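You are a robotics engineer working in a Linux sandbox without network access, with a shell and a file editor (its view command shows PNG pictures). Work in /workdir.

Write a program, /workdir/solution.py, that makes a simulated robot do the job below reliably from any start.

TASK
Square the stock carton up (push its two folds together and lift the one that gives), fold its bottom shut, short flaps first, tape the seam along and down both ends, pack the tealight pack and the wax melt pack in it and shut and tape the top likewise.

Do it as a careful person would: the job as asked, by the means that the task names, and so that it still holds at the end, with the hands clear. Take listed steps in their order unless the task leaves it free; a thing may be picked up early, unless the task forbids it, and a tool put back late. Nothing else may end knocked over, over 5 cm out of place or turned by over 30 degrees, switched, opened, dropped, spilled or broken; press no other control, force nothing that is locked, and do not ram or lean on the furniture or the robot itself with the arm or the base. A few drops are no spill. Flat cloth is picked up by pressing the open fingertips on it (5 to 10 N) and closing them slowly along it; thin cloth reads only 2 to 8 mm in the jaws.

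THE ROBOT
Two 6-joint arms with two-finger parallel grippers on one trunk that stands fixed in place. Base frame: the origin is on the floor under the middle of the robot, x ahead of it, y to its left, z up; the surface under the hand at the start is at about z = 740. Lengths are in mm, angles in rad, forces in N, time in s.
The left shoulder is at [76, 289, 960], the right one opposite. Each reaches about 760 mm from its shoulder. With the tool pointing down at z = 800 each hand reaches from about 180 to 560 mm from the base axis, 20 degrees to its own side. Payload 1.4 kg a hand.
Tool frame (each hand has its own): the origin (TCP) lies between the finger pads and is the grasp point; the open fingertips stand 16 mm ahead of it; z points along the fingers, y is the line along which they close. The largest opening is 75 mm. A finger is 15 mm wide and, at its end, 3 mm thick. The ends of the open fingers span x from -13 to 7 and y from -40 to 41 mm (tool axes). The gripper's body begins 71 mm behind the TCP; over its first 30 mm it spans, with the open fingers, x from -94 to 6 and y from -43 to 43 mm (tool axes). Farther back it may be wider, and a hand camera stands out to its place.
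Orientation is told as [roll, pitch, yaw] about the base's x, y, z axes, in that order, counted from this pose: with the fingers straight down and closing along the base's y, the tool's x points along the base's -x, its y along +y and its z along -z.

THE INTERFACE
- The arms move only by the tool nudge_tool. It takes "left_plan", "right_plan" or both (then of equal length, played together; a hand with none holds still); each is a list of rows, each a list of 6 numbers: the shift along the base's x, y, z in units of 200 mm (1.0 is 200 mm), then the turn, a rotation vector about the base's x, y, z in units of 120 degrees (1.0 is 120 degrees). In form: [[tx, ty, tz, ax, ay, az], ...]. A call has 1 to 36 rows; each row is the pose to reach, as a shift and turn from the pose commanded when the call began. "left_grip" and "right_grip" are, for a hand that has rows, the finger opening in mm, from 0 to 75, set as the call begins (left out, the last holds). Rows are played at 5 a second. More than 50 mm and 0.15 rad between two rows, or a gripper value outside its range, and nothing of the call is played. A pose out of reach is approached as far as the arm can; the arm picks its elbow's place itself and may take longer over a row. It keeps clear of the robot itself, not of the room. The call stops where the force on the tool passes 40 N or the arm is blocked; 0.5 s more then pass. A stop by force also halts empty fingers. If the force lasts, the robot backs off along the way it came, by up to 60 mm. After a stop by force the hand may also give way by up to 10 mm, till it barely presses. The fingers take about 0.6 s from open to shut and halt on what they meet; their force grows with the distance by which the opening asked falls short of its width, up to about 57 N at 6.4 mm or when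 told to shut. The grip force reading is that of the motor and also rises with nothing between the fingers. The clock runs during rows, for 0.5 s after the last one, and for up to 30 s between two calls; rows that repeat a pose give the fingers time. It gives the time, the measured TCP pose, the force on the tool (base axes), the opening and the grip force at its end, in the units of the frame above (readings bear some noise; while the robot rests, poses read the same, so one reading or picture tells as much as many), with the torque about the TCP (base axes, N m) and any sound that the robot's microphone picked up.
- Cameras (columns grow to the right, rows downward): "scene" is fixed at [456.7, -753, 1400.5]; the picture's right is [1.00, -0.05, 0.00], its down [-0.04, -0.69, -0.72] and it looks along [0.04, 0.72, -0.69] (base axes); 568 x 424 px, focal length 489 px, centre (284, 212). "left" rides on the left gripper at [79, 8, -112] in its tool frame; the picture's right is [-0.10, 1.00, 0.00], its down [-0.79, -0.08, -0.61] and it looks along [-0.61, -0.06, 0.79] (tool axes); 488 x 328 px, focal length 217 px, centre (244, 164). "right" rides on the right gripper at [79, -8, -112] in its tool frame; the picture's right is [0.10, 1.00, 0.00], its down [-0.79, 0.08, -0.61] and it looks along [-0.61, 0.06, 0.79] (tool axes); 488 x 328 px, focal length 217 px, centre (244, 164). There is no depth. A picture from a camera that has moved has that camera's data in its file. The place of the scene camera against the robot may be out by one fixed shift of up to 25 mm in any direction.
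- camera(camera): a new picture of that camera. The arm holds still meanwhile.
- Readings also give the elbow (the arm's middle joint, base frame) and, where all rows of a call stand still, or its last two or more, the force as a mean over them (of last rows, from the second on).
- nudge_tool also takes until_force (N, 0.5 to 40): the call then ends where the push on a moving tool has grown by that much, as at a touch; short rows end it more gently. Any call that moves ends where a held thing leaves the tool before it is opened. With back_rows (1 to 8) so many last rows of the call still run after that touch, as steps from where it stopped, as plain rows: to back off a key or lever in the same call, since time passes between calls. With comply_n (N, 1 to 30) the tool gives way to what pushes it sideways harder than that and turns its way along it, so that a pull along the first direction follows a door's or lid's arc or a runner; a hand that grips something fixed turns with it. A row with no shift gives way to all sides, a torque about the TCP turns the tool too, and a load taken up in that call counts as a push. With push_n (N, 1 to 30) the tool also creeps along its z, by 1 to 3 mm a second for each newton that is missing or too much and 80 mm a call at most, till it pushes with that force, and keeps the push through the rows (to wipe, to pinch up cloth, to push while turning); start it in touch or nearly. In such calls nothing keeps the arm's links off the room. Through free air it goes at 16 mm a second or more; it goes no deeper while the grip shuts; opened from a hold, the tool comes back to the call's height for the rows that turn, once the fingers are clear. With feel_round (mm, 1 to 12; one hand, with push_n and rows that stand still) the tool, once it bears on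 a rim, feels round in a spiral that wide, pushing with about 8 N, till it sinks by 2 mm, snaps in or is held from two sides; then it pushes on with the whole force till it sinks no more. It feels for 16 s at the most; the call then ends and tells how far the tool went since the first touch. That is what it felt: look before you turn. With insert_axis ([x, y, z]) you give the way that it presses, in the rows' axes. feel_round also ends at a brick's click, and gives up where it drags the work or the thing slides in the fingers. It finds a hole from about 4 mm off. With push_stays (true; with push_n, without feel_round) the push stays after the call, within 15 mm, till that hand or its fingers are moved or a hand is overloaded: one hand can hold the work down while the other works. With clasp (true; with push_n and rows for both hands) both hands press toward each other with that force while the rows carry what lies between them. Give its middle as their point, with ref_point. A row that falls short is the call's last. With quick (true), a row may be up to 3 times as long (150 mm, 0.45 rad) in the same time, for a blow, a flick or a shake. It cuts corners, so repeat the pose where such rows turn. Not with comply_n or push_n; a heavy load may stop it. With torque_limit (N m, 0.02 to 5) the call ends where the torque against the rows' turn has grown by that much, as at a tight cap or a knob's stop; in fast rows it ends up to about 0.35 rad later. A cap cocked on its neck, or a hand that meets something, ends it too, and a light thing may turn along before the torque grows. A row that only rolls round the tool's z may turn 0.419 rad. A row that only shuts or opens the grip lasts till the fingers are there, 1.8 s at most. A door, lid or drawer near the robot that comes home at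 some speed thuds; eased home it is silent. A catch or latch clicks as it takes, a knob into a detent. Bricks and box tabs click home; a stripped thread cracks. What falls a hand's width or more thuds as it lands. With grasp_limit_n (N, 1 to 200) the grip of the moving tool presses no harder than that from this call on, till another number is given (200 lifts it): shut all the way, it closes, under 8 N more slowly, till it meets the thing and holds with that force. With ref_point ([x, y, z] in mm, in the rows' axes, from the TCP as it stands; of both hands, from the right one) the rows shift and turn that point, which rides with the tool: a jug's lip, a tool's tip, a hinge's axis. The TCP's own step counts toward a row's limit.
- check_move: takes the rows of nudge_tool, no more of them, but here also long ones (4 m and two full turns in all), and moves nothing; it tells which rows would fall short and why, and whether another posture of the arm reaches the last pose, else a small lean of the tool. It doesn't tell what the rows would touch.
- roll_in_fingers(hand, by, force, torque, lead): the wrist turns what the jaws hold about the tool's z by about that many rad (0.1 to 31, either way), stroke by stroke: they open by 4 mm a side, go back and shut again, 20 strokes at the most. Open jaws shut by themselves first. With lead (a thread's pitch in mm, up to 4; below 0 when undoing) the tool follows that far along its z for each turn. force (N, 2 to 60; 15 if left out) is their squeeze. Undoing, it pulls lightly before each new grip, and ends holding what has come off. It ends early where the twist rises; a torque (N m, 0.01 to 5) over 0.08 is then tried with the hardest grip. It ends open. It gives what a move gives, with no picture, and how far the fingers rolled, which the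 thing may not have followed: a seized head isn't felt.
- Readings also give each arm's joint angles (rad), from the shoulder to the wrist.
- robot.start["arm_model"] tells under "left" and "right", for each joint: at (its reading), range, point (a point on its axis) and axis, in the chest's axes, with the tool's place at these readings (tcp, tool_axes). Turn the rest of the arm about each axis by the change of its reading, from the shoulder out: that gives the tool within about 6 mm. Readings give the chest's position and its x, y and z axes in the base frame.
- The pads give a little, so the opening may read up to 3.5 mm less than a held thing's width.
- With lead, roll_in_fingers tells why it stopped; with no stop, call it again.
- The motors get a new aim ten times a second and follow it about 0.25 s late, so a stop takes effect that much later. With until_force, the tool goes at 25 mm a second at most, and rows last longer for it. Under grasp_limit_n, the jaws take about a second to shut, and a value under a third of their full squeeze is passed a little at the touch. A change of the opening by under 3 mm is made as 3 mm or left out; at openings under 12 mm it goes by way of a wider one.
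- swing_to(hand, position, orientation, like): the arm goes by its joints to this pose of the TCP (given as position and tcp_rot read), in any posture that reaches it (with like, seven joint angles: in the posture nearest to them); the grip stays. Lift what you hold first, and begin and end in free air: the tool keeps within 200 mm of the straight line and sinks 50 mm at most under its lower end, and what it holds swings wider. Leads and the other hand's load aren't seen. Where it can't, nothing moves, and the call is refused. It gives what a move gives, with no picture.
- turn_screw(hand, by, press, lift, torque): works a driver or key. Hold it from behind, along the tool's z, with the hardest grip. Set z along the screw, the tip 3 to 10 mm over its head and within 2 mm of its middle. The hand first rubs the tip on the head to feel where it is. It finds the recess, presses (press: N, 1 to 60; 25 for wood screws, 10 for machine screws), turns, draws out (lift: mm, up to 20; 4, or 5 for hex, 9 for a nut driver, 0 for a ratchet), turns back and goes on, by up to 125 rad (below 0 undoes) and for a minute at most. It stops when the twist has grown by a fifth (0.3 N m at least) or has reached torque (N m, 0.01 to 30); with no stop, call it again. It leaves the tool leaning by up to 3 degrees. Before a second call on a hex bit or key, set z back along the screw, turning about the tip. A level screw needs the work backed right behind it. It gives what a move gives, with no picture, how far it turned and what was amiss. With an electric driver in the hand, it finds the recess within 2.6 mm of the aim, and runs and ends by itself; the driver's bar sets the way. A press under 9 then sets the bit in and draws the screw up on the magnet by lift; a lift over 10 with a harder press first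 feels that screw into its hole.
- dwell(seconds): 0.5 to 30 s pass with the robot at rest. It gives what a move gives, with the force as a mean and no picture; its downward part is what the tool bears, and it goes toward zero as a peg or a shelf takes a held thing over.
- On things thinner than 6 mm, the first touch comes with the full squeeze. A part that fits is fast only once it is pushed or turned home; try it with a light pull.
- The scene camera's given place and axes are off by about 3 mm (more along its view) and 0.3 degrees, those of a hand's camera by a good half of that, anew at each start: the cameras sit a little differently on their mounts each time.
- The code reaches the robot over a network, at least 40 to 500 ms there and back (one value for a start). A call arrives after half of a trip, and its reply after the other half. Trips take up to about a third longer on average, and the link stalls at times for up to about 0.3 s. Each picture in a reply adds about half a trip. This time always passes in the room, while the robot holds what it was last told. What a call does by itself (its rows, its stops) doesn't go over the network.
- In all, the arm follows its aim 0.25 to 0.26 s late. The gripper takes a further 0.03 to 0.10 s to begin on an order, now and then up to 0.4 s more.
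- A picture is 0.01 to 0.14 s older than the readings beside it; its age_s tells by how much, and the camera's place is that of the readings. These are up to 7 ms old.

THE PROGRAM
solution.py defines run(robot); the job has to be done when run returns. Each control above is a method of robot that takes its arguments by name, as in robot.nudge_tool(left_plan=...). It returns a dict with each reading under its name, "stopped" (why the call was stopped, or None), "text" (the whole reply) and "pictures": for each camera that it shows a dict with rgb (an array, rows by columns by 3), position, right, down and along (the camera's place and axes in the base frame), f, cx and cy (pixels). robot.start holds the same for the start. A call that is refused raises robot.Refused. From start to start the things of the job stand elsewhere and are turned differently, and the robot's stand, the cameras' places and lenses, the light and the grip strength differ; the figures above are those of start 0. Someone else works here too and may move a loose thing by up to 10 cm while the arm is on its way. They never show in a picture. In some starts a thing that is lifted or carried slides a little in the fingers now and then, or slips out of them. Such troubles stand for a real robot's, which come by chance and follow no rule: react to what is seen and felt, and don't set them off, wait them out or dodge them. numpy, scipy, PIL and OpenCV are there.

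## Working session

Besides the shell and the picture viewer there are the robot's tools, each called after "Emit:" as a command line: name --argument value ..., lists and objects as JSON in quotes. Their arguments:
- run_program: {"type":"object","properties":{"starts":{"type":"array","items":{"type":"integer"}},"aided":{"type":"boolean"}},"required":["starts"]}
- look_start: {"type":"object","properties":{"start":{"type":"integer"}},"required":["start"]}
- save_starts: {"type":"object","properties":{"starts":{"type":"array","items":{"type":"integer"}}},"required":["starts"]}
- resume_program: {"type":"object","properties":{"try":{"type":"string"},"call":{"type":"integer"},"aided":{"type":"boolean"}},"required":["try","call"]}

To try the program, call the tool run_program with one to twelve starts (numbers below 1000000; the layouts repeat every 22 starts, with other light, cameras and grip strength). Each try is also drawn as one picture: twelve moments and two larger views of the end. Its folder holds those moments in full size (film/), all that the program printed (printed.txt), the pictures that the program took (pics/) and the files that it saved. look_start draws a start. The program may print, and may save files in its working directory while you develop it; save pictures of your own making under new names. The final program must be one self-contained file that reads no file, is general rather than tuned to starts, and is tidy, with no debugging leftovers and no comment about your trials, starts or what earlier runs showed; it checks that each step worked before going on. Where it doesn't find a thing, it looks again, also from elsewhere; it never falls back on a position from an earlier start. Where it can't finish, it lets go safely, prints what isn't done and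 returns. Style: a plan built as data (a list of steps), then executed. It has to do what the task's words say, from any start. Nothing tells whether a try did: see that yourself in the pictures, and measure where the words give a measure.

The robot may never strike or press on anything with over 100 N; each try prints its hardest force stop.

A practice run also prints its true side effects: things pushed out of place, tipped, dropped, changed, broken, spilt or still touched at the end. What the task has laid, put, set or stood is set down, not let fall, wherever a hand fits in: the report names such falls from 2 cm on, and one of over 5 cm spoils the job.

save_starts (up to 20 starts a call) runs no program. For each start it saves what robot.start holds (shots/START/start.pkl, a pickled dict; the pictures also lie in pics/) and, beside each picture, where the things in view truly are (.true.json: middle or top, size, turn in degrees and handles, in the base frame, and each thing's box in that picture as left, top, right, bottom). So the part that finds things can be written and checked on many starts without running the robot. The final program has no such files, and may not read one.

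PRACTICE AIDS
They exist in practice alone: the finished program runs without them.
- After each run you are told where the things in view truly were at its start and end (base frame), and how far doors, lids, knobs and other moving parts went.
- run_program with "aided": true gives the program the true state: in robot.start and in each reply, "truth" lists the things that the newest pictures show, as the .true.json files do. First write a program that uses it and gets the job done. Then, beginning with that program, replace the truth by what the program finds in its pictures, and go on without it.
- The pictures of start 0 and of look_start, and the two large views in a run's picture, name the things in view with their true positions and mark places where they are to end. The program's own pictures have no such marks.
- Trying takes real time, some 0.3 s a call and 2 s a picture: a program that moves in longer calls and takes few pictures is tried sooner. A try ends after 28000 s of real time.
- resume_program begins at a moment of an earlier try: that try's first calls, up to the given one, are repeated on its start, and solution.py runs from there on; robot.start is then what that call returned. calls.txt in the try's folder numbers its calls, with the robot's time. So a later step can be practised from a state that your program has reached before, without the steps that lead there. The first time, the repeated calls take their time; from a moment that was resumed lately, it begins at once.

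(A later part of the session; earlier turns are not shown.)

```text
truly, at the start (base frame, mm): stock carton middle [454.0, -121.0, 742.0], turned -117.0 degrees; tealight pack middle [345.0, 75.0, 760.0], turned -157.0 degrees; stock carton inside top [415.0, -101.0, 823.0], turned -117.0 degrees; wax melt pack middle [528.0, 133.0, 758.0], turned 154.0 degrees; stock carton back bottom flap middle [300.0, -222.0, 751.0], turned to 0.0 degrees (shut 90.0, open 0.0); stock carton back wall middle [381.0, -264.0, 751.0], turned to 178.0 degrees (shut 90.0, open 0.0); stock carton front bottom flap middle [373.0, -80.0, 742.0], turned to 0.0 degrees (shut 90.0, open 0.0); stock carton left bottom flap middle [390.0, -55.0, 748.0], turned to 0.0 degrees (shut 90.0, open 0.0); stock carton back top flap middle [462.0, -305.0, 751.0], turned to 0.0 degrees (shut 90.0, open 0.0); stock carton left wall middle [468.0, -95.0, 748.0], turned to 2.0 degrees (shut 90.0, open 0.0); stock carton front top flap middle [535.0, -163.0, 742.0], turned to 0.0 degrees (shut 90.0, open 0.0); stock carton left top flap middle [546.0, -134.0, 748.0], turned to 0.0 degrees (shut 90.0, open 0.0); blue tape gun middle [452.0, -591.0, 769.0], turned 10.0 degrees
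truly, at the end (base frame, mm): stock carton middle [549.0, -35.0, 792.0], turned -90.0 degrees; stock carton right top flap middle [465.0, -109.0, 836.0], turned to 94.1 degrees (shut 90.0, open 0.0); stock carton right wall middle [466.0, -150.0, 792.0], turned to 87.6 degrees (shut 90.0, open 0.0); stock carton back top flap middle [426.0, -41.0, 843.0], turned to 90.2 degrees (shut 90.0, open 0.0); stock carton left wall middle [467.0, 74.0, 792.0], turned to 87.6 degrees (shut 90.0, open 0.0); stock carton left top flap middle [469.0, 33.0, 839.0], turned to 90.0 degrees (shut 90.0, open 0.0); stock carton back wall middle [385.0, -41.0, 792.0], turned to 92.4 degrees (shut 90.0, open 0.0); stock carton front top flap middle [508.0, -35.0, 843.0], turned to 90.3 degrees (shut 90.0, open 0.0); blue tape gun middle [451.0, -594.0, 769.0], turned 9.0 degrees
truly, parts that move: stock carton back bottom flap turns from 90 (shut) to 0 (open) degrees: 0 at the start, 0 to 90.6 on the way, 90 at the end; stock carton back wall turns from 90 (shut) to 0 (open) degrees: 178 at the start, 45 to 178 on the way, 92.4 at the end; stock carton front bottom flap turns from 90 (shut) to 0 (open) degrees: 0 at the start, -1.5 to 90.5 on the way, 90 at the end; stock carton left bottom flap turns from 90 (shut) to 0 (open) degrees: 0 at the start, -0.2 to 161.8 on the way, 89.7 at the end; stock carton back top flap turns from 90 (shut) to 0 (open) degrees: 0 at the start, -1.9 to 90.4 on the way, 90.2 at the end; stock carton left wall turns from 90 (shut) to 0 (open) degrees: 2 at the start, 2 to 135 on the way, 87.6 at the end; stock carton front top flap turns from 90 (shut) to 0 (open) degrees: 0 at the start, -0.5 to 90.3 on the way, 90.3 at the end; stock carton left top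 flap turns from 90 (shut) to 0 (open) degrees: 0 at the start, -17.7 to 119.2 on the way, 90 at the end

start 216: the program ran to its end; ended at 869 s after 457 calls; force stops 0; side effects: none; picture: runs/075_start216/film.png
truly, at the start (base frame, mm): stock carton middle [408.0, -108.0, 742.0], turned 16.0 degrees; tealight pack middle [451.0, 261.0, 760.0], turned -166.0 degrees; stock carton inside top [421.0, -151.0, 823.0], turned 16.0 degrees; wax melt pack middle [483.0, 146.0, 758.0], turned 62.0 degrees; stock carton left wall middle [379.0, -117.0, 748.0], turned to 2.0 degrees (shut 90.0, open 0.0); stock carton left top flap middle [354.0, -33.0, 748.0], turned to 0.0 degrees (shut 90.0, open 0.0); stock carton left bottom flap middle [404.0, -200.0, 748.0], turned to 0.0 degrees (shut 90.0, open 0.0); stock carton front top flap middle [382.0, -20.0, 742.0], turned to 0.0 degrees (shut 90.0, open 0.0); stock carton front bottom flap middle [434.0, -196.0, 742.0], turned to 0.0 degrees (shut 90.0, open 0.0); stock carton back wall middle [561.0, -63.0, 751.0], turned to 178.0 degrees (shut 90.0, open 0.0); stock carton back top flap middle [536.0, 25.0, 751.0], turned to 0.0 degrees (shut 90.0, open 0.0); stock carton back bottom flap middle [587.0, -151.0, 751.0], turned to 0.0 degrees (shut 90.0, open 0.0); stock carton right top flap middle [566.0, 29.0, 745.0], turned to -0.0 degrees (shut 90.0, open 0.0); blue tape gun middle [452.0, -491.0, 769.0], turned 10.0 degrees
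truly, at the end (base frame, mm): stock carton middle [551.0, -32.0, 792.0], turned -89.0 degrees; stock carton right top flap middle [470.0, -109.0, 837.0], turned to 93.0 degrees (shut 90.0, open 0.0); stock carton right wall middle [472.0, -149.0, 792.0], turned to 87.6 degrees (shut 90.0, open 0.0); stock carton back top flap middle [429.0, -42.0, 843.0], turned to 90.2 degrees (shut 90.0, open 0.0); blue tape gun middle [455.0, -492.0, 769.0], turned 9.0 degrees; stock carton left wall middle [467.0, 74.0, 792.0], turned to 87.6 degrees (shut 90.0, open 0.0); stock carton back wall middle [388.0, -43.0, 792.0], turned to 92.4 degrees (shut 90.0, open 0.0); stock carton left top flap middle [469.0, 34.0, 839.0], turned to 90.0 degrees (shut 90.0, open 0.0); stock carton front top flap middle [511.0, -33.0, 843.0], turned to 90.3 degrees (shut 90.0, open 0.0)
truly, parts that move: stock carton left wall turns from 90 (shut) to 0 (open) degrees: 2 at the start, 2 to 135 on the way, 87.6 at the end; stock carton left top flap turns from 90 (shut) to 0 (open) degrees: 0 at the start, -18.2 to 120.6 on the way, 90 at the end; stock carton left bottom flap turns from 90 (shut) to 0 (open) degrees: 0 at the start, -2.4 to 159.3 on the way, 89.7 at the end; stock carton front top flap turns from 90 (shut) to 0 (open) degrees: 0 at the start, -0.2 to 90.3 on the way, 90.3 at the end; stock carton front bottom flap turns from 90 (shut) to 0 (open) degrees: 0 at the start, -1.5 to 90.5 on the way, 90 at the end; stock carton back wall turns from 90 (shut) to 0 (open) degrees: 178 at the start, 45 to 178 on the way, 92.4 at the end; stock carton back top flap turns from 90 (shut) to 0 (open) degrees: 0 at the start, -1.6 to 90.4 on the way, 90.2 at the end; stock carton back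 bottom flap turns from 90 (shut) to 0 (open) degrees: 0 at the start, 0 to 90.5 on the way, 90 at the end

start 217: the program ran to its end; ended at 824 s after 418 calls; force stops 0; side effects: none; picture: runs/075_start217/film.png
truly, at the start (base frame, mm): stock carton middle [450.0, -233.0, 742.0], turned -69.0 degrees; tealight pack middle [506.0, 135.0, 760.0], turned -25.0 degrees; stock carton inside top [408.0, -249.0, 823.0], turned -69.0 degrees; wax melt pack middle [581.0, 7.0, 758.0], turned -163.0 degrees; stock carton left bottom flap middle [358.0, -236.0, 748.0], turned to 0.0 degrees (shut 90.0, open 0.0); stock carton front bottom flap middle [365.0, -266.0, 742.0], turned to 0.0 degrees (shut 90.0, open 0.0); stock carton left wall middle [439.0, -205.0, 748.0], turned to 2.0 degrees (shut 90.0, open 0.0); stock carton back bottom flap middle [422.0, -415.0, 751.0], turned to 0.0 degrees (shut 90.0, open 0.0); stock carton left top flap middle [521.0, -173.0, 748.0], turned to 0.0 degrees (shut 90.0, open 0.0); stock carton front top flap middle [535.0, -200.0, 742.0], turned to 0.0 degrees (shut 90.0, open 0.0); stock carton back wall middle [508.0, -382.0, 751.0], turned to 178.0 degrees (shut 90.0, open 0.0); stock carton back top flap middle [593.0, -349.0, 751.0], turned to 0.0 degrees (shut 90.0, open 0.0)
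truly, at the end (base frame, mm): stock carton middle [561.0, -36.0, 792.0], turned -89.0 degrees; stock carton right top flap middle [479.0, -111.0, 837.0], turned to 93.2 degrees (shut 90.0, open 0.0); stock carton right wall middle [481.0, -152.0, 792.0], turned to 87.6 degrees (shut 90.0, open 0.0); stock carton back top flap middle [438.0, -43.0, 843.0], turned to 90.2 degrees (shut 90.0, open 0.0); stock carton left wall middle [478.0, 72.0, 792.0], turned to 87.6 degrees (shut 90.0, open 0.0); stock carton left top flap middle [480.0, 31.0, 839.0], turned to 90.0 degrees (shut 90.0, open 0.0); stock carton back wall middle [398.0, -44.0, 792.0], turned to 92.4 degrees (shut 90.0, open 0.0); stock carton front top flap middle [521.0, -36.0, 843.0], turned to 90.3 degrees (shut 90.0, open 0.0)
truly, parts that move: stock carton left bottom flap turns from 90 (shut) to 0 (open) degrees: 0 at the start, -1.7 to 159.7 on the way, 89.7 at the end; stock carton front bottom flap turns from 90 (shut) to 0 (open) degrees: 0 at the start, -1.5 to 90.5 on the way, 90 at the end; stock carton left wall turns from 90 (shut) to 0 (open) degrees: 2 at the start, 2 to 135 on the way, 87.6 at the end; stock carton back bottom flap turns from 90 (shut) to 0 (open) degrees: 0 at the start, 0 to 90.6 on the way, 90 at the end; stock carton left top flap turns from 90 (shut) to 0 (open) degrees: 0 at the start, -17.8 to 115.8 on the way, 90 at the end; stock carton front top flap turns from 90 (shut) to 0 (open) degrees: 0 at the start, -0.1 to 90.3 on the way, 90.3 at the end; stock carton back wall turns from 90 (shut) to 0 (open) degrees: 178 at the start, 45 to 178 on the way, 92.4 at the end; stock carton back top flap turns from 90 (shut) to 0 (open) degrees: 0 at the start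, -0.7 to 90.3 on the way, 90.2 at the end

start 218: the program ran to its end; ended at 949 s after 428 calls; force stops 0; side effects: none; picture: runs/075_start218/film.png
truly, at the start (base frame, mm): stock carton middle [511.0, -115.0, 742.0], turned -80.0 degrees; tealight pack middle [459.0, 174.0, 760.0], turned -77.0 degrees; stock carton inside top [467.0, -122.0, 823.0], turned -80.0 degrees; wax melt pack middle [617.0, 169.0, 758.0], turned 140.0 degrees; stock carton front bottom flap middle [421.0, -130.0, 742.0], turned to 0.0 degrees (shut 90.0, open 0.0); stock carton left bottom flap middle [420.0, -100.0, 748.0], turned to 0.0 degrees (shut 90.0, open 0.0); stock carton back bottom flap middle [448.0, -288.0, 751.0], turned to 0.0 degrees (shut 90.0, open 0.0); stock carton right bottom flap middle [457.0, -317.0, 745.0], turned to -0.0 degrees (shut 90.0, open 0.0); stock carton left wall middle [506.0, -85.0, 748.0], turned to 2.0 degrees (shut 90.0, open 0.0); stock carton back wall middle [538.0, -272.0, 751.0], turned to 178.0 degrees (shut 90.0, open 0.0); stock carton right wall middle [544.0, -302.0, 745.0], turned to 2.0 degrees (shut 90.0, open 0.0); stock carton left top flap middle [592.0, -70.0, 748.0], turned to 0.0 degrees (shut 90.0, open 0.0); stock carton front top flap middle [601.0, -99.0, 742.0], turned to 0.0 degrees (shut 90.0, open 0.0); stock carton back top flap middle [628.0, -257.0, 751.0], turned to 0.0 degrees (shut 90.0, open 0.0)
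truly, at the end (base frame, mm): stock carton middle [549.0, -31.0, 792.0], turned -89.0 degrees; stock carton right top flap middle [467.0, -107.0, 839.0], turned to 90.6 degrees (shut 90.0, open 0.0); stock carton right wall middle [469.0, -148.0, 792.0], turned to 87.6 degrees (shut 90.0, open 0.0); stock carton back top flap middle [427.0, -40.0, 843.0], turned to 90.2 degrees (shut 90.0, open 0.0); stock carton left wall middle [466.0, 76.0, 792.0], turned to 87.6 degrees (shut 90.0, open 0.0); stock carton back wall middle [386.0, -40.0, 792.0], turned to 92.4 degrees (shut 90.0, open 0.0); stock carton left top flap middle [468.0, 35.0, 839.0], turned to 90.0 degrees (shut 90.0, open 0.0); stock carton front top flap middle [509.0, -32.0, 843.0], turned to 90.3 degrees (shut 90.0, open 0.0); blue tape gun middle [548.0, -595.0, 769.0], turned 9.0 degrees
truly, parts that move: stock carton front bottom flap turns from 90 (shut) to 0 (open) degrees: 0 at the start, -1.5 to 90.5 on the way, 90 at the end; stock carton left bottom flap turns from 90 (shut) to 0 (open) degrees: 0 at the start, -1.4 to 160.4 on the way, 89.7 at the end; stock carton back bottom flap turns from 90 (shut) to 0 (open) degrees: 0 at the start, 0 to 90.7 on the way, 90 at the end; stock carton right bottom flap turns from 90 (shut) to 0 (open) degrees: -0 at the start, -1.5 to 161.8 on the way, 89.7 at the end; stock carton left wall turns from 90 (shut) to 0 (open) degrees: 2 at the start, 2 to 135 on the way, 87.6 at the end; stock carton back wall turns from 90 (shut) to 0 (open) degrees: 178 at the start, 45 to 178 on the way, 92.4 at the end; stock carton right wall turns from 90 (shut) to 0 (open) degrees: 2 at the start, 2 to 135 on the way, 87.6 at the end; stock carton left top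 flap turns from 90 (shut) to 0 (open) degrees: 0 at the start, -17.8 to 117.7 on the way, 90 at the end

start 219: the program ran to its end; ended at 636 s after 296 calls; force stops 0; side effects: none; picture: runs/075_start219/film.png
truly, at the start (base frame, mm): stock carton middle [494.0, -215.0, 742.0], turned -78.0 degrees; tealight pack middle [457.0, 21.0, 760.0], turned -123.0 degrees; stock carton inside top [451.0, -225.0, 823.0], turned -78.0 degrees; wax melt pack middle [620.0, 131.0, 758.0], turned -55.0 degrees; stock carton left bottom flap middle [403.0, -204.0, 748.0], turned to 0.0 degrees (shut 90.0, open 0.0); stock carton front bottom flap middle [405.0, -234.0, 742.0], turned to 0.0 degrees (shut 90.0, open 0.0); stock carton left wall middle [488.0, -186.0, 748.0], turned to 2.0 degrees (shut 90.0, open 0.0); stock carton back bottom flap middle [438.0, -391.0, 751.0], turned to 0.0 degrees (shut 90.0, open 0.0); stock carton back wall middle [528.0, -372.0, 751.0], turned to 178.0 degrees (shut 90.0, open 0.0); stock carton left top flap middle [574.0, -168.0, 748.0], turned to 0.0 degrees (shut 90.0, open 0.0); stock carton front top flap middle [584.0, -196.0, 742.0], turned to 0.0 degrees (shut 90.0, open 0.0); stock carton back top flap middle [617.0, -353.0, 751.0], turned to 0.0 degrees (shut 90.0, open 0.0); blue tape gun middle [502.0, -591.0, 769.0], turned 10.0 degrees
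truly, at the end (base frame, mm): stock carton middle [362.0, 15.0, 871.0], turned -15.0 degrees; stock carton back bottom flap middle [400.0, 132.0, 922.0], turned to 90.5 degrees (shut 90.0, open 0.0); stock carton back wall middle [410.0, 171.0, 871.0], turned to 92.4 degrees (shut 90.0, open 0.0); stock carton left bottom flap middle [316.0, 110.0, 914.0], turned to 96.0 degrees (shut 90.0, open 0.0); stock carton left wall middle [278.0, 122.0, 871.0], turned to 87.6 degrees (shut 90.0, open 0.0); stock carton front bottom flap middle [372.0, 54.0, 922.0], turned to 90.4 degrees (shut 90.0, open 0.0); stock carton right bottom flap middle [456.0, 77.0, 913.0], turned to 97.7 degrees (shut 90.0, open 0.0); stock carton back top flap middle [410.0, 171.0, 780.0], turned to 1.1 degrees (shut 90.0, open 0.0); stock carton left top flap middle [278.0, 122.0, 784.0], turned to 0.1 degrees (shut 90.0, open 0.0); stock carton right wall middle [494.0, 65.0, 871.0], turned to 87.6 degrees (shut 90.0, open 0.0); stock carton right top flap middle [494.0, 65.0, 784.0], turned to 0.4 degrees (shut 90.0, open 0.0); stock carton front top flap middle [362.0, 14.0, 780.0], turned to -0.9 degrees (shut 90.0, open 0.0)
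truly, parts that move: stock carton left bottom flap turns from 90 (shut) to 0 (open) degrees: 0 at the start, -0.4 to 159.2 on the way, 96 at the end; stock carton front bottom flap turns from 90 (shut) to 0 (open) degrees: 0 at the start, -1.5 to 90.5 on the way, 90.4 at the end; stock carton left wall turns from 90 (shut) to 0 (open) degrees: 2 at the start, 2 to 135 on the way, 87.6 at the end; stock carton back bottom flap turns from 90 (shut) to 0 (open) degrees: 0 at the start, 0 to 90.6 on the way, 90.5 at the end; stock carton back wall turns from 90 (shut) to 0 (open) degrees: 178 at the start, 45 to 178 on the way, 92.4 at the end; stock carton left top flap turns from 90 (shut) to 0 (open) degrees: 0 at the start, 0 to 0.1 on the way, 0.1 at the end; stock carton front top flap turns from 90 (shut) to 0 (open) degrees: 0 at the start, -3.6 to 3.8 on the way, -0.9 at the end; stock carton back top flap turns from 90 (shut) to 0 (open) degrees: 0 at the start, -1 to 5.2 on the way, 1.1 at the end
Could not set the packs aside: stopped in row 4 (left hand): the held thing left the tool; the commanded pose is now the measured one
Could not tape the bottom: stopped in row 8 (right hand): the held thing left the tool; the commanded pose is now the measured one
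Could not tape the bottom: the tape gun is not to be seen
Could not tape the bottom: the tape gun is not to be seen
Could not tape the bottom: the tape gun is not to be seen
Not done: tape the bottom; lay the carton on its side; stand it on its bottom; spread the top's short flaps; pack the tealight pack; pack the wax melt pack; fold the top's short flaps; fold the top's long flaps; tape the top; put the tape gun back
```

View /workdir/runs/075_start219/film.png

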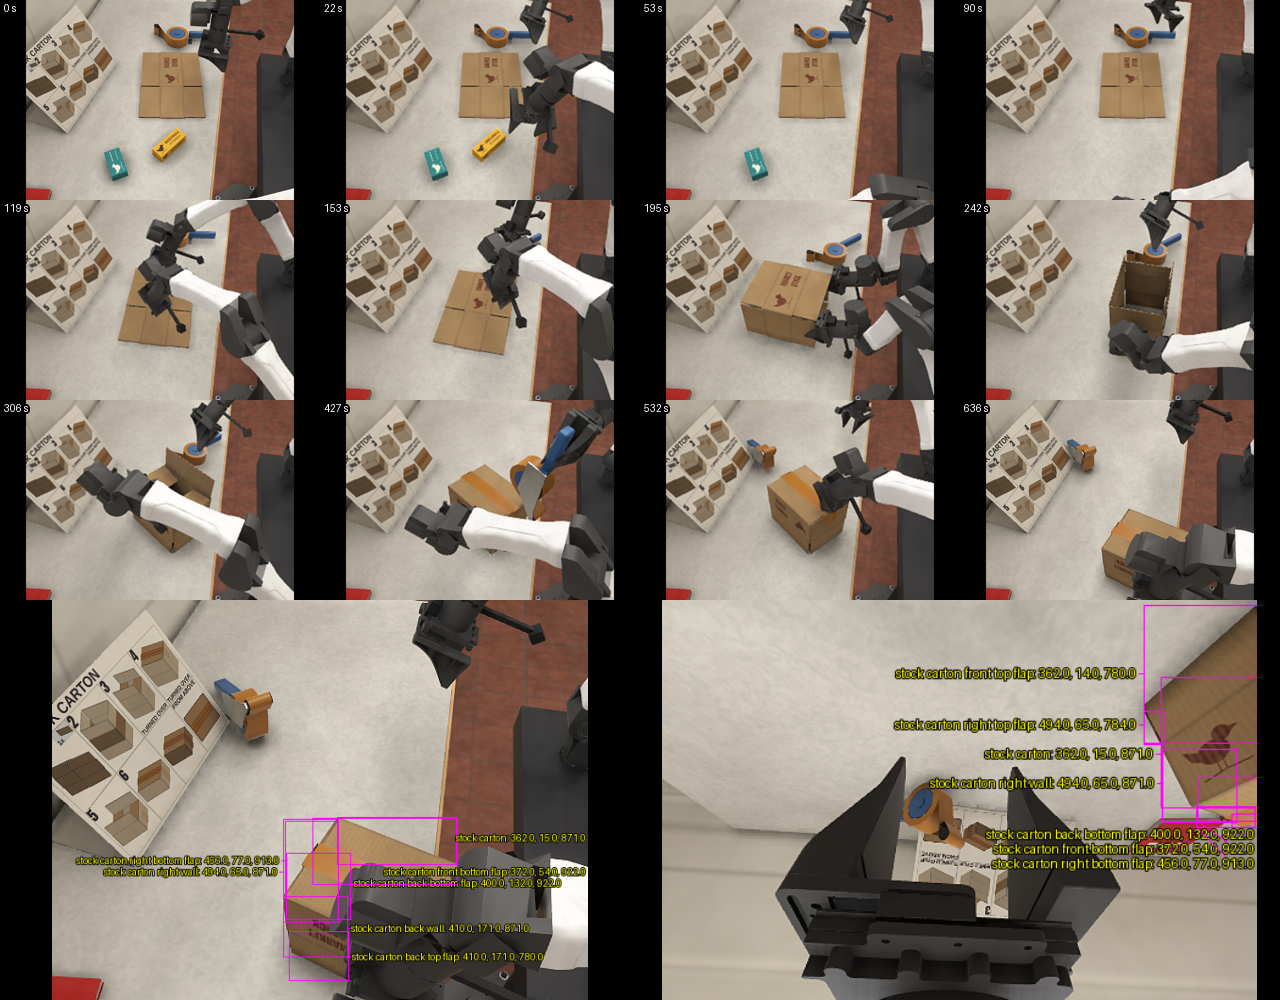

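```bash
cd /workdir; cat endv.py; ls runs/075_start219; grep -n "left the tool" runs/075_start219/calls.txt | head; sed -n 150,185p runs/075_start219/calls.txt | cut -c1-200
```

```text
import sys
from cal import *
ims=[]
for d in sorted(glob.glob('/workdir/runs/'+sys.argv[1]+'*')):
    L=logged(d.split('/')[-1]+'/../'+d.split('/')[-1]) if 0 else pickle.load(open(d+'/log.pkl','rb'))
    idx=[k for k,e in enumerate(L) if e['where'].startswith('see_carton')][-2:]
    for k in idx:
        im=cv2.imdecode(L[k]['pic']['rgb'],1)[:230,90:400].copy(); cv2.putText(im,d.split('_')[-1],(4,14),0,0.5,(255,0,255),1); ims.append(im)
sheet(ims,cols=4,s=1)
calls.txt
film
film.png
pics
printed.txt
solution.py
150 293.0 s nudge_tool
151 295.4 s nudge_tool
152 297.1 s nudge_tool
153 300.8 s nudge_tool
154 301.1 s camera
155 301.5 s camera
156 305.6 s nudge_tool
157 305.9 s camera
158 306.2 s camera
159 308.0 s nudge_tool
160 313.4 s nudge_tool
161 315.8 s nudge_tool
162 317.1 s nudge_tool
163 322.9 s nudge_tool
164 325.7 s nudge_tool
165 327.3 s nudge_tool
166 331.1 s nudge_tool
167 331.3 s camera
168 331.8 s camera
169 333.8 s nudge_tool
170 334.1 s camera
171 336.6 s nudge_tool
172 341.6 s nudge_tool
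173 348.6 s nudge_tool
174 348.9 s camera
175 351.2 s nudge_tool
176 353.2 s nudge_tool
177 355.4 s nudge_tool
178 363.2 s nudge_tool
179 363.5 s camera
180 365.2 s nudge_tool
181 366.8 s nudge_tool
182 369.3 s nudge_tool
183 370.7 s nudge_tool
184 372.1 s nudge_tool
185 375.9 s nudge_tool
```

```bash
cd /workdir && sed -n 185,300p runs/075_start219/calls.txt | awk '{printf "%s:%s:%s ", $1,$2,substr($4,1,3)}'; echo; ls runs/075_start219/film; ls runs/075_start219/pics | grep png | tail -42 | tr '\n' ' '; cat src/i_plan.py
```

```text
185:375.9:nud 186:378.5:nud 187:380.1:nud 188:381.9:nud 189:383.6:nud 190:387.0:nud 191:390.6:nud 192:392.6:nud 193:395.7:nud 194:397.9:nud 195:400.0:nud 196:402.0:nud 197:403.8:nud 198:405.4:nud 199:409.6:nud 200:411.4:nud 201:412.7:nud 202:414.1:nud 203:415.5:nud 204:416.9:nud 205:420.9:nud 206:425.3:nud 207:426.8:nud 208:431.7:nud 209:434.1:nud 210:435.5:nud 211:436.9:nud 212:440.7:nud 213:441.7:swi 214:442.6:swi 215:442.9:cam 216:443.3:cam 217:447.7:nud 218:448.0:cam 219:448.4:cam 220:450.3:nud 221:452.4:nud 222:456.2:nud 223:458.6:nud 224:460.1:nud 225:463.9:nud 226:464.2:cam 227:464.6:cam 228:466.6:nud 229:466.9:cam 230:469.4:nud 231:474.4:nud 232:481.5:nud 233:481.8:cam 234:487.1:nud 235:487.4:cam 236:490.8:nud 237:491.0:cam 238:494.8:nud 239:495.0:cam 240:499.9:nud 241:500.2:cam 242:504.3:nud 243:506.3:nud 244:508.7:nud 245:510.7:nud 246:514.9:nud 247:515.1:cam 248:515.5:cam 249:517.7:nud 250:518.0:cam 251:520.5:nud 252:525.5:nud 253:532.5:nud 254:532.8:cam 255:538.0:nud 256:538.3:cam 257:541.7:nud 258:542.0:cam 259:545.6:nud 260:545.9:cam 261:550.8:nud 262:551.0:cam 263:555.1:nud 264:557.1:nud 265:559.4:nud 266:561.5:nud 267:565.5:nud 268:565.7:cam 269:566.1:cam 270:568.2:nud 271:568.4:cam 272:571.2:nud 273:576.1:nud 274:583.1:nud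 275:583.4:cam 276:588.6:nud 277:588.9:cam 278:592.1:nud 279:592.4:cam 280:596.1:nud 281:596.3:cam 282:601.5:nud 283:601.7:cam 284:605.8:nud 285:607.8:nud 286:610.2:nud 287:612.1:nud 288:616.1:nud 289:616.4:cam 290:616.8:cam 291:621.0:nud 292:621.3:cam 293:627.8:nud 294:628.0:cam 295:631.1:nud 296:635.9:nud 
00_0s.png
01_22s.png
02_53s.png
03_90s.png
04_119s.png
05_153s.png
06_195s.png
07_242s.png
08_306s.png
09_427s.png
10_532s.png
11_636s.png
179_right.png 187_left.png 188_right.png 191_left.png 192_right.png 202_left.png 203_right.png 205_left.png 210_right.png 216_right.png 255_left.png 256_right.png 258_left.png 259_right.png 267_left.png 268_right.png 270_left.png 275_right.png 277_right.png 279_right.png 281_right.png 284_right.png 290_left.png 291_right.png 293_left.png 298_right.png 300_right.png 302_right.png 304_right.png 306_right.png 313_left.png 314_right.png 316_left.png 320_right.png 322_right.png 325_right.png 327_right.png 329_right.png 335_left.png 336_right.png 338_right.png 341_right.png 

PLAN = [
    ("find the things", Job.survey),
    ("set the packs aside", Job.set_packs_aside),
    ("slide the flat carton into place", Job.slide_flat),
    ("lay the tape gun ready", Job.ready_gun),
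    ("square the carton up", Job.square_up),
    ("stand it bottom up", Job.stand_up, *FOLDING_PLACE),
    ("fold the bottom's short flaps", Job.fold_bottom_short_flaps),
    ("fold the bottom's long flaps", Job.fold_long_flaps, *BOTTOM_PLACE),
    ("tape the bottom", Job.seal, *BOTTOM_PLACE),
    ("lay the carton on its side", Job.lay_down),
    ("stand it on its bottom", Job.stand_up, *PACKING_PLACE),
    ("spread the top's short flaps", Job.spread_short_flaps),
    ("pack the tealight pack", Job.put_in, "tealight", 37),
    ("pack the wax melt pack", Job.put_in, "wax melt", -29),
    ("fold the top's short flaps", Job.fold_top_short_flaps),
    ("fold the top's long flaps", Job.fold_long_flaps, *TOP_PLACE),
    ("tape the top", Job.seal, *TOP_PLACE),
    ("put the tape gun back", Job.return_gun),
]
ATTEMPTS = 4


def carry_out(job, name, step, *arguments):
    """Tries a step till it has worked, and tells whether it did.

    After each failure it sees how things stand, and will push flaps a little harder.
    """
    for failures in range(ATTEMPTS):
        job.effort = 1 + 0.12 * failures
        trouble = job.attempt(step, job, *arguments)
        if trouble is None:
            return True
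        print(f"Could not {name}: {trouble}")
        if all(job.attempt(job.back_off) for _ in range(ATTEMPTS)):
            return False
        if job.carton is not None:
            job.attempt(job.see_carton)
    job.attempt(job.return_gun)
    return False


def run(robot):
    job = Job(robot)
    for index, entry in enumerate(PLAN):
        if not carry_out(job, *entry):
            print("Not done:", "; ".join(name for name, *_ in PLAN[index:]))
            break
    if job.set_down is None:
        job.attempt(job.clear_hands)
```

```bash
cd /workdir && cat src/f_job.py
```

```text
# ---------------------------------------------------------------- the job

# Camera offsets from what is watched (x, y, z, roll), given for the left hand.
LOOKOUTS = [(-170, 230, 290, 0), (-230, 170, 240, 20), (-40, 280, 270, -10)]
SURVEY = [{LEFT: ((520, 130), (-220, 150, 340, 0)), RIGHT: ((480, -330), (-200, 170, 340, 0))},
          {LEFT: ((480, -120), (-70, 330, 290, -20)), RIGHT: ((500, -520), (-190, -40, 330, 30))},
          {LEFT: ((540, 60), (-260, 130, 260, 50)), RIGHT: ((480, -180), (-70, 330, 290, -20))},
          {LEFT: ((480, -60), (-190, 230, 330, -30)), RIGHT: ((480, -250), (-230, 200, 250, 50))}]
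FLAT_PLACE, FOLDING_PLACE, PACKING_PLACE = vec(520, -120, TABLE), (460, -60), (450, 85)
BOTTOM_PLACE, TOP_PLACE = (475, -75, 56), (476, -32, 58)   # x, y and yaw at which both arms reach along the seam
PACK_GRIP, CLASP, HOLD_DOWN = 28.0, 9.0, 22.0
TOP_PRESS, WALL_PRESS, MOST_WALL_PRESS = 10.0, 7.5, 10.0
LONG_FOLD = [(12, 4.5), (24, 7.5), (40, 8), (58, 9), (75, 9.5), (90, 10)]   # angle, force
CLEAR_HEIGHT = TABLE + 215
FOLDED = 36.0   # long flaps that have sprung back no farther than this reach under the open fingertips


class Job:
    """What is known of the things on the table, and how they are found and carried."""

    def __init__(self, robot):
        self.arms = Arms(robot)
        self.packs = {"tealight": Pack("tealight pack", YELLOW, (125, 46, 40)),
                      "wax melt": Pack("wax melt pack", TEAL, (95, 54, 36))}
        self.carton = self.gun = self.gun_home = self.edge = self.set_down = None
        self.slip, self.effort = np.zeros(3), 1.0

    def attempt(self, action, *arguments):
        """Gives what went wrong, or None."""
        try:
            action(*arguments)
        except (Trouble, self.arms.robot.Refused) as trouble:
            return str(trouble)
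        return None

    def watch(self, target, offset, hands=HANDS, **options):
        self.arms.travel({hand: lookout(hand, target, offset) for hand in hands}, **options)
        self.arms.regain()
        return self.arms.look(*hands)

    def survey(self):
        """Finds everything on the table, and from the same pictures how the arms and cameras are off."""
        self.arms.travel({hand: within_reach(hand, raised(self.arms.aim[hand], 30)) for hand in HANDS})
        self.arms.regain()
        self.arms.calibration, views = {hand: np.zeros(9) for hand in HANDS}, []
        for spots in SURVEY:
            self.arms.travel({hand: lookout(hand, vec(*spot, TABLE), offset) for hand, (spot, offset) in spots.items()},
                             grip=75, hold=1)
            views += self.arms.look(*HANDS)

        def recalibrate(corrections):
            for hand, correction in zip(HANDS, corrections.reshape(2, 9)):
                self.arms.calibration[hand] = correction
            for view in views:
                view.place(self.arms.calibration[view.hand])

        flat, firm = Carton([0, 0, 0, FLAT, *OPEN], False, OPEN), [1] * 5
        values, agreement = locate(views, flat.model, [None, *flat.values[1:]], vec(30, 30, 15, *firm), calibrate=True)
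        require(agreement > GOOD_FIT, "the flat carton is not to be seen")
        recalibrate(values[8:])
        flat = Carton(values[:8], False, OPEN)
        flat = max(flat, flat.changed(yaw=wrap(flat.yaw + 180)), key=lambda carton: slot_darkness(views, carton))
        tealight, wax = self.packs.values()
        require(tealight.find(views) and wax.find(views), "a pack is not to be seen")
        self.gun = None
        require(self.find_gun(views), "the tape gun is not to be seen")

        def everything(v):
            return flat.model(v[:8]) + tealight.model(v[8:11]) + wax.model(v[11:14]) + gun_model(v[14:17])

        recalibrate(np.zeros(18))
        guess, spread = np.r_[flat.values, tealight.values, wax.values, self.gun], vec(9, 9, 3, *firm, *[9, 9, 3] * 3)
        values = fit(views, everything, guess, spread, calibrate=True)[0]
        recalibrate(values[17:])
        self.carton, self.edge = Carton(values[:8], False, OPEN), find_table_edge(views)
        tealight.values, wax.values, self.gun = values[8:17].reshape(3, 3)
        self.gun_home = None

    def see_carton(self, *expected, lookouts=LOOKOUTS):
        """Looks from both sides, and from elsewhere if need be, for the carton in one of these states."""
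        expected, views = expected or (self.carton,), []
        for offset in lookouts:
            views += self.watch(expected[0].centre, offset)
            for state in expected:
                carton, agreement = find_carton(views, state)
                if agreement > GOOD_FIT:
                    self.carton = carton
                    return views
        raise Trouble("the carton is not to be seen as it should be")

    def confirm_carton(self, *hands):
        """A last look, just before the hands touch it, that the carton is still where it was."""
        carton, spread = self.carton, vec(5, 5, 3, 2, *[5 if self.carton.standing else 1] * 4)
        values, agreement = fit(self.arms.look(*hands or HANDS), carton.model, carton.values, spread, reaches=(12, 8, 4, 4))
        require(agreement > 0.42 and displacement(values, carton.values) < 25, "the carton has been moved")

    # ------------------------------------------------------------ the packs

    def see_pack(self, pack):
        """Looks for a pack where it was, then from elsewhere and into the carton."""
        views = []
        for offset in [(-170, 60, 300, 0)] + LOOKOUTS:
            views += self.watch(pack.centre, offset, [LEFT])
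            if pack.find(views):
                return
        if self.carton.standing:
            self.arms.travel({LEFT: over_carton(self.carton)})
            if pack.find(self.arms.look(LEFT)):
                return
        raise Trouble(f"the {pack.name} is not to be seen")

    def pull_nearer(self, pack):
        """Draws a pack that is out of reach in by its near end; one that lies crosswise is raked in on a curve."""
        arms, out = self.arms, unit(level(pack.centre - BASE[LEFT]))
        slant = wrap(pack.values[2] - heading(out), 180)
        axis, toward = rot(Z, slant) @ out, rot(Z, slant - np.clip(slant, -12, 12)) @ out
        end = level(pack.centre) - pack.size[0] / 2 * axis + (TABLE + 27) * Z
        pose, goal = reaching(end + 16 * axis, toward), reaching(end - 85 * out, out)
        if pose and goal:
            arms.travel({LEFT: within_reach(LEFT, moved(pose, 70 * Z - 60 * toward))}, grip=75)
            arms.go({LEFT: [moved(pose, -45 * toward), pose]}, step=15, hold=1)
            arms.grip([LEFT], 0, PACK_GRIP, hold=5)
            arms.go({LEFT: goal}, step=15, may_slip=True)
            arms.grip([LEFT], 75)
            arms.go({LEFT: moved(goal, 70 * Z - 40 * out)})
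            pack.values = vec(*(end + (pack.size[0] / 2 - 101) * out)[:2], heading(out))
        else:
            turn = -1 if -70 < slant < 0 else 1
            axis = axis * turn * np.copysign(1, slant)
            corner = level(pack.centre) - pack.size[0] / 2 * axis + pack.size[1] / 2 * turn * np.cross(axis, Z)
            path = [raking(corner + 15 * out - 25 * turn * np.cross(Z, out) + (TABLE + 17) * Z, turn)]
            require(path[0], f"the {pack.name} is out of reach")
            path.append(moved(path[0], 25 * turn * np.cross(Z, out)))
            for _ in range(7):
                p, R = path[-1]
                path.append(raking(p + 16 * R[:, 2] + 24 * R[:, 0], turn) or path[-1])
            arms.travel({LEFT: moved(path[0], 70 * Z - 20 * out)}, grip=0)
            arms.go({LEFT: path[0]}, step=20, hold=1)
            arms.go({LEFT: path[1:] + [moved(path[-1], 60 * Z - 15 * path[-1][1][:, 0])]}, step=12)
            pack.values = pack.values + level(path[-1][0] - path[1][0])
        self.see_pack(pack)

    def take_pack(self, pack, height, shift=0.0):
        """Grasps a pack with the TCP at this height and lifts it; gives the grasp as (point, axis, lean)."""
        arms = self.arms
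        for _ in range(6):
            grasp = pack_grasp(pack, height, shift)
            if grasp is None:
                self.pull_nearer(pack)
                continue
            pose, before = holding_pack(*grasp), pack.centre
            arms.travel({LEFT: [within_reach(LEFT, raised(pose, 150)), raised(pose, 70)]}, grip=75, hold=1)
            if not pack.find(arms.look(LEFT)):
                self.see_pack(pack)
            elif norm(pack.centre - before) < 15 and pack_grasp(pack, height, shift):
                break
        else:
            raise Trouble(f"the {pack.name} can't be reached")
        point, axis, lean = pack_grasp(pack, height, shift)
        pose = holding_pack(point, axis, lean)
        arms.go({LEFT: [raised(pose, 45), pose]}, step=20, hold=1)
        arms.settle(LEFT, pose)
        arms.grip([LEFT], 0, PACK_GRIP, hold=5)
        self.set_down = lambda: self.lower_pack(point, axis, lean)
        if abs(arms.opening(LEFT) - pack.size[2]) < 3:
            pack.tip_over()
        require(abs(arms.opening(LEFT) - pack.size[1]) < 7, f"the {pack.name} is not in the fingers")
        arms.go({LEFT: pushing(LEFT, raised(pose, 45), 2 * Z)}, step=15)
        return point, axis, lean

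    def lower_pack(self, point, axis, lean):
        pose = holding_pack(point, axis, lean)
        self.arms.travel({LEFT: pushing(LEFT, raised(pose, 45), 2 * Z)})
        self.arms.go({LEFT: raised(pose, -1)}, step=12, hold=1)
        self.arms.grip([LEFT], 75)
        self.set_down = None
        self.arms.go({LEFT: raised(pose, 70)})

    def set_aside(self, pack):
        """Lays a pack at the left, clear of the carton's way and within easy reach."""
        slots = [vec(max(self.edge + 85, 400), y, TABLE) for y in (420, 330)]
        if min(norm(level(pack.centre - slot)) for slot in slots) < 25 and abs(pack.axis @ X) > 0.95:
            return
        other = next(other for other in self.packs.values() if other is not pack)
        slot = max(slots, key=lambda slot: min(55, *(other.distance(slot + a * X) for a in (-60, 0, 60))))
        point, axis, lean = self.take_pack(pack, TABLE + 27)
        self.lower_pack(slot - (point - pack.centre) @ axis * X + 27 * Z, -X, lean)
        pack.values = vec(*slot[:2], 0)
        if not pack.find(self.arms.look(LEFT)):
            self.see_pack(pack)
        require(norm(level(pack.centre - slot)) < 25, f"the {pack.name} is not where it was laid")

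    def set_packs_aside(self):
        for pack in sorted(self.packs.values(), key=lambda pack: norm(level(pack.centre - BASE[LEFT]))):
            self.set_aside(pack)

    # ------------------------------------------------------------ the tape gun

    def find_gun(self, views):
        values, agreement = locate(views, gun_model, [None] * 3 if self.gun is None else self.gun, vec(30, 30, 15), 360, 15)
        if agreement > 0.55:
            self.gun = values
        return agreement > 0.55

    def see_gun(self):
        views = []
        for offset in [(-170, -30, 300, 0)] + LOOKOUTS:
            views += self.watch(gun_lying(self.gun)[0], offset, [RIGHT])
            if self.find_gun(views):
                return
        raise Trouble("the tape gun is not to be seen")

    def take_gun(self, lean):
        arms = self.arms
        for _ in range(4):
            before = self.gun
            arms.travel({RIGHT: within_reach(RIGHT, raised(holding_gun(gun_lying(before), lean), 100))}, grip=60, hold=1)
            if not self.find_gun(arms.look(RIGHT)):
                self.see_gun()
            elif norm(self.gun[:2] - before[:2]) < 15:
                break
        else:
            raise Trouble("the tape gun doesn't stay put")
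        place, gun = self.gun, gun_lying(self.gun)
        pose = holding_gun(gun, lean)
        require(room(RIGHT, pose) > 0, "the tape gun can't be taken where it lies")
        arms.go({RIGHT: [raised(pose, 50), pose]}, step=20, hold=1)
        arms.settle(RIGHT, pose)
        arms.grip([RIGHT], 0)
        self.set_down = lambda: self.lay_gun(place, lean)
        require(abs(arms.opening(RIGHT) - HANDLE_WIDTH) < 5, "the tape gun is not in the fingers")
        arms.go({RIGHT: bearing_gun(raised(gun, 35 if lean else 90), lean)}, step=15)

    def see_slip(self, lean):
        """Sees how far the gun has slid and sagged in the fingers."""
        views = self.arms.look(RIGHT)
        held = gun_in_hand(views[0].pose, lean)
        fits = [fit(views, lambda slip: gun_parts(slipped(held, slip)), vec(0, 0, sag), vec(6, 4, 10)) for sag in (0, 14, 28)]
        slip, agreement = max(fits, key=lambda result: result[1])
        self.slip = slip * (agreement > 0.5)

    def lay_gun(self, place, lean):
        self.arms.travel({RIGHT: bearing_gun(raised(gun_lying(place), 50 if lean else 110), lean)}, step=30)
        self.see_slip(lean)
        gun = slipped(gun_lying(place), -self.slip * (abs(self.slip[2]) > 6))
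        self.arms.go({RIGHT: [bearing_gun(raised(gun, 12), lean), raised(holding_gun(gun, lean), -2)]}, step=12, hold=1)
        self.arms.grip([RIGHT], 60)
        self.gun, self.set_down = np.array(place), None
        self.arms.go({RIGHT: within_reach(RIGHT, raised(holding_gun(gun, lean), 100))})
        if not self.find_gun(self.arms.look(RIGHT)):
            self.see_gun()

    def shift_gun(self, place):
        if displacement(self.gun, place) > 25:
            ends = gun_lying(self.gun), gun_lying(place)
            lean = next((a for a in (20, 30) if room(RIGHT, *(raised(holding_gun(g, a), 40) for g in ends)) > 0.15), 40)
            self.take_gun(lean)
            if self.gun_home is None:
                self.gun_home = self.gun
            self.lay_gun(place, lean)
            require(displacement(self.gun, place) < 35, "the tape gun is not where it was laid")

    def ready_gun(self):
        """Turns the gun so that the hand can take it the way round that taping needs."""
        self.shift_gun(vec(max(420, self.edge + 80), -500, 50))

    def return_gun(self):
        if self.gun_home is not None:
            self.shift_gun(self.gun_home)
```

```bash
cd /workdir && cat src/d_arms.py
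```

```text
# ---------------------------------------------------------------- moving

FRICTION = vec(4.7, 1.0, 7.9, 6.4, 8.1, 6.8)   # mrad by which each joint trails its aim,
LOAD_FRICTION = vec(0, 30, 12.6, 46, 7, 0)     # and more for each m of lever
SAG = vec(0, -1.3, 12.4, -13.5, 0, 0)
MOST_ROWS, LONGEST_ROW, WIDEST_ROW = 36, 48.0, 0.14


class Trouble(Exception):
    """Something is not as the step needs it."""


def require(condition, complaint):
    if not condition:
        raise Trouble(complaint)


def each(make, *args, **options):
    return {hand: make(hand, *args, **options) for hand in HANDS}


def gap_between(a, b, step, turn):
    """How many rows of this length (mm) and turn (rad) lie between two poses."""
    return max(norm(a[0] - b[0]) / step, norm(rotvec(a[1] @ b[1].T)) / turn)


def filled(keys, step, turn):
    """Rows through these keys, each a pose for every hand that moves; the first key is left out."""
    rows = []
    for a, b in zip(keys, keys[1:]):
        n = max(1, int(np.ceil(max(gap_between(a[hand], b[hand], step, turn) for hand in a))))
        rows += [{hand: between(a[hand], b[hand], k / n) for hand in a} for k in range(1, n + 1)]
    return rows


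class Arms:
    """Moves the hands to true poses, making up for the joints' offsets and friction."""

    def __init__(self, robot):
        self.robot, self.reply, self.heard = robot, robot.start, ""
        self.calibration = {hand: np.zeros(9) for hand in HANDS}
        self.slack = {hand: np.zeros(6) for hand in HANDS}
        self.sent, self.aim = each(self.reading), each(self.reading)
        self.adrift, self.asked = set(HANDS), dict.fromkeys(HANDS, 75.0)

    def reading(self, hand):
        turn = Rotation.from_euler("xyz", self.reply[f"{hand}_tcp_rot"])
        return vec(*self.reply[f"{hand}_position"]), turn.as_matrix() @ DOWN

    def pose(self, hand):
        return forward(hand, inverse(hand, self.reading(hand))[0] + np.radians(self.calibration[hand][:6]))

    def tip(self, hand):
        p, R = self.pose(hand)
        return p + 16 * R[:, 2]

    def opening(self, hand):
        return self.reply[f"{hand}_grip_width"]

    def squeeze(self, hand):
        return self.reply[f"{hand}_grip_force"]

    def holds(self, hand):
        return self.asked[hand] == 0 and self.opening(hand) > 1 and self.squeeze(hand) > 5

    def order(self, hand, pose):
        """What to ask of the arm so that it comes from its last aim to this one."""
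        q = inverse(hand, pose)[0]
        self.slack[hand] = np.clip(self.slack[hand] + (q - inverse(hand, self.aim[hand])[0]) / 0.012, -1, 1)
        self.aim[hand] = pose
        levers = weight_levers(hand, q)
        q += (self.slack[hand] * (FRICTION + LOAD_FRICTION * abs(levers)) + SAG * levers) / 1000
        q = np.clip(q - np.radians(self.calibration[hand][:6]), LIMITS[:, 0] + 0.01, LIMITS[:, 1] - 0.01)
        q[2] = max(q[2], ELBOW_BEND + 0.1)
        return forward(hand, q)

    def go(self, paths, step=30, turn=0.10, grip=None, hold=0, may_slip=False, **options):
        """Moves hands straight through a pose or a list of poses each, in step with each other.

        It is trouble if they are stopped or, unless it may slip, lose what they hold.
        """
        paths = {hand: path if isinstance(path, list) else [path] for hand, path in paths.items()}
        keys = [{hand: path[min(k, len(path) - 1)] for hand, path in paths.items()}
                for k in range(max(map(len, paths.values())))]
        rows = filled([{hand: self.aim[hand] for hand in paths}] + keys, step, turn) + keys[-1:] * hold
        orders = [{hand: self.order(hand, pose) for hand, pose in row.items()} for row in rows]
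        if grip is not None:
            self.asked.update(grip if isinstance(grip, dict) else dict.fromkeys(paths, grip))
            options.update({f"{hand}_grip": float(self.asked[hand]) for hand in paths})
        holding = [hand for hand in HANDS if self.holds(hand) and grip is None and not may_slip]
        while orders:
            orders = filled([{hand: self.sent[hand] for hand in paths}] + orders, LONGEST_ROW, WIDEST_ROW)
            stop = self.play(orders[:MOST_ROWS], options)
            require(not stop or "left the tool" in stop and not any(hand + " hand" in stop for hand in holding), stop)
            stopped_in = re.search(r"row (\d+)", stop or "")
            orders = orders[int(stopped_in[1]) - 1 if stopped_in else MOST_ROWS:]
        self.aim.update(rows[-1])

    def play(self, orders, options):
        """One call of the robot; gives why it stopped, if it did."""
        plans = {f"{hand}_plan": [[*map(float, (row[hand][0] - p) / 200),
                                   *map(float, np.degrees(rotvec(row[hand][1] @ R.T)) / 120)] for row in orders]
                 for hand, (p, R) in self.sent.items() if hand in orders[0]}
        self.reply = self.robot.nudge_tool(**plans, **options)
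        self.heard += " ".join(line for line in self.reply["text"].splitlines() if line.startswith("heard"))
        self.sent.update(orders[-1])
        stop = self.reply["stopped"] or ("a pose was out of reach" if "out of reach" in self.reply["text"] else None)
        if stop:
            for hand in HANDS if self.reply["stopped"] else orders[0]:
                self.sent[hand], self.aim[hand] = self.reading(hand), self.pose(hand)
            self.adrift.update(HANDS)
        return stop

    def travel(self, paths, **options):
        """Like go, but on the curves that the joints make from pose to pose."""
        def curve(hand, path):
            qs = [inverse(hand, pose)[0] for pose in [self.aim[hand]] + (path if isinstance(path, list) else [path])]
            return [forward(hand, a + (b - a) * k / pieces) for a, b in zip(qs, qs[1:]) for k in range(1, pieces + 1)]

        pieces = 5
        self.go({hand: curve(hand, path) for hand, path in paths.items()}, **{"step": 40, "turn": 0.12, **options})

    def grip(self, hands, opening, force=200, hold=3):
        self.go({hand: self.aim[hand] for hand in hands}, grip=opening, hold=hold, grasp_limit_n=force)

    def wait(self, seconds):
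        self.reply = self.robot.dwell(seconds=seconds)

    def settle(self, hand, pose):
        """Takes out what is left between a hand in free air and a pose."""
        for _ in range(2):
            p, R = self.pose(hand)
            require(norm(pose[0] - p) < 14, "something is in the fingers' way")
            if norm(pose[0] - p) > 2.5:
                self.go({hand: (self.aim[hand][0] + pose[0] - p, pose[1] @ R.T @ self.aim[hand][1])}, hold=1)

    def regain(self):
        """After a stop, the pose from which rows count is only roughly known; in free air this fixes it anew."""
        for hand in sorted(self.adrift):
            p, R = self.sent[hand]
            self.reply = self.robot.swing_to(hand=hand, position=p.tolist(), like=self.reply[f"{hand}_joint angles"],
                                             orientation=Rotation.from_matrix(R @ DOWN).as_euler("xyz").tolist())
        self.adrift.clear()

    def look(self, *hands):
        return [View(hand, self.robot.camera(camera=hand)["pictures"][hand], self.reading(hand), self.opening(hand),
                     self.calibration[hand]) for hand in hands]
```

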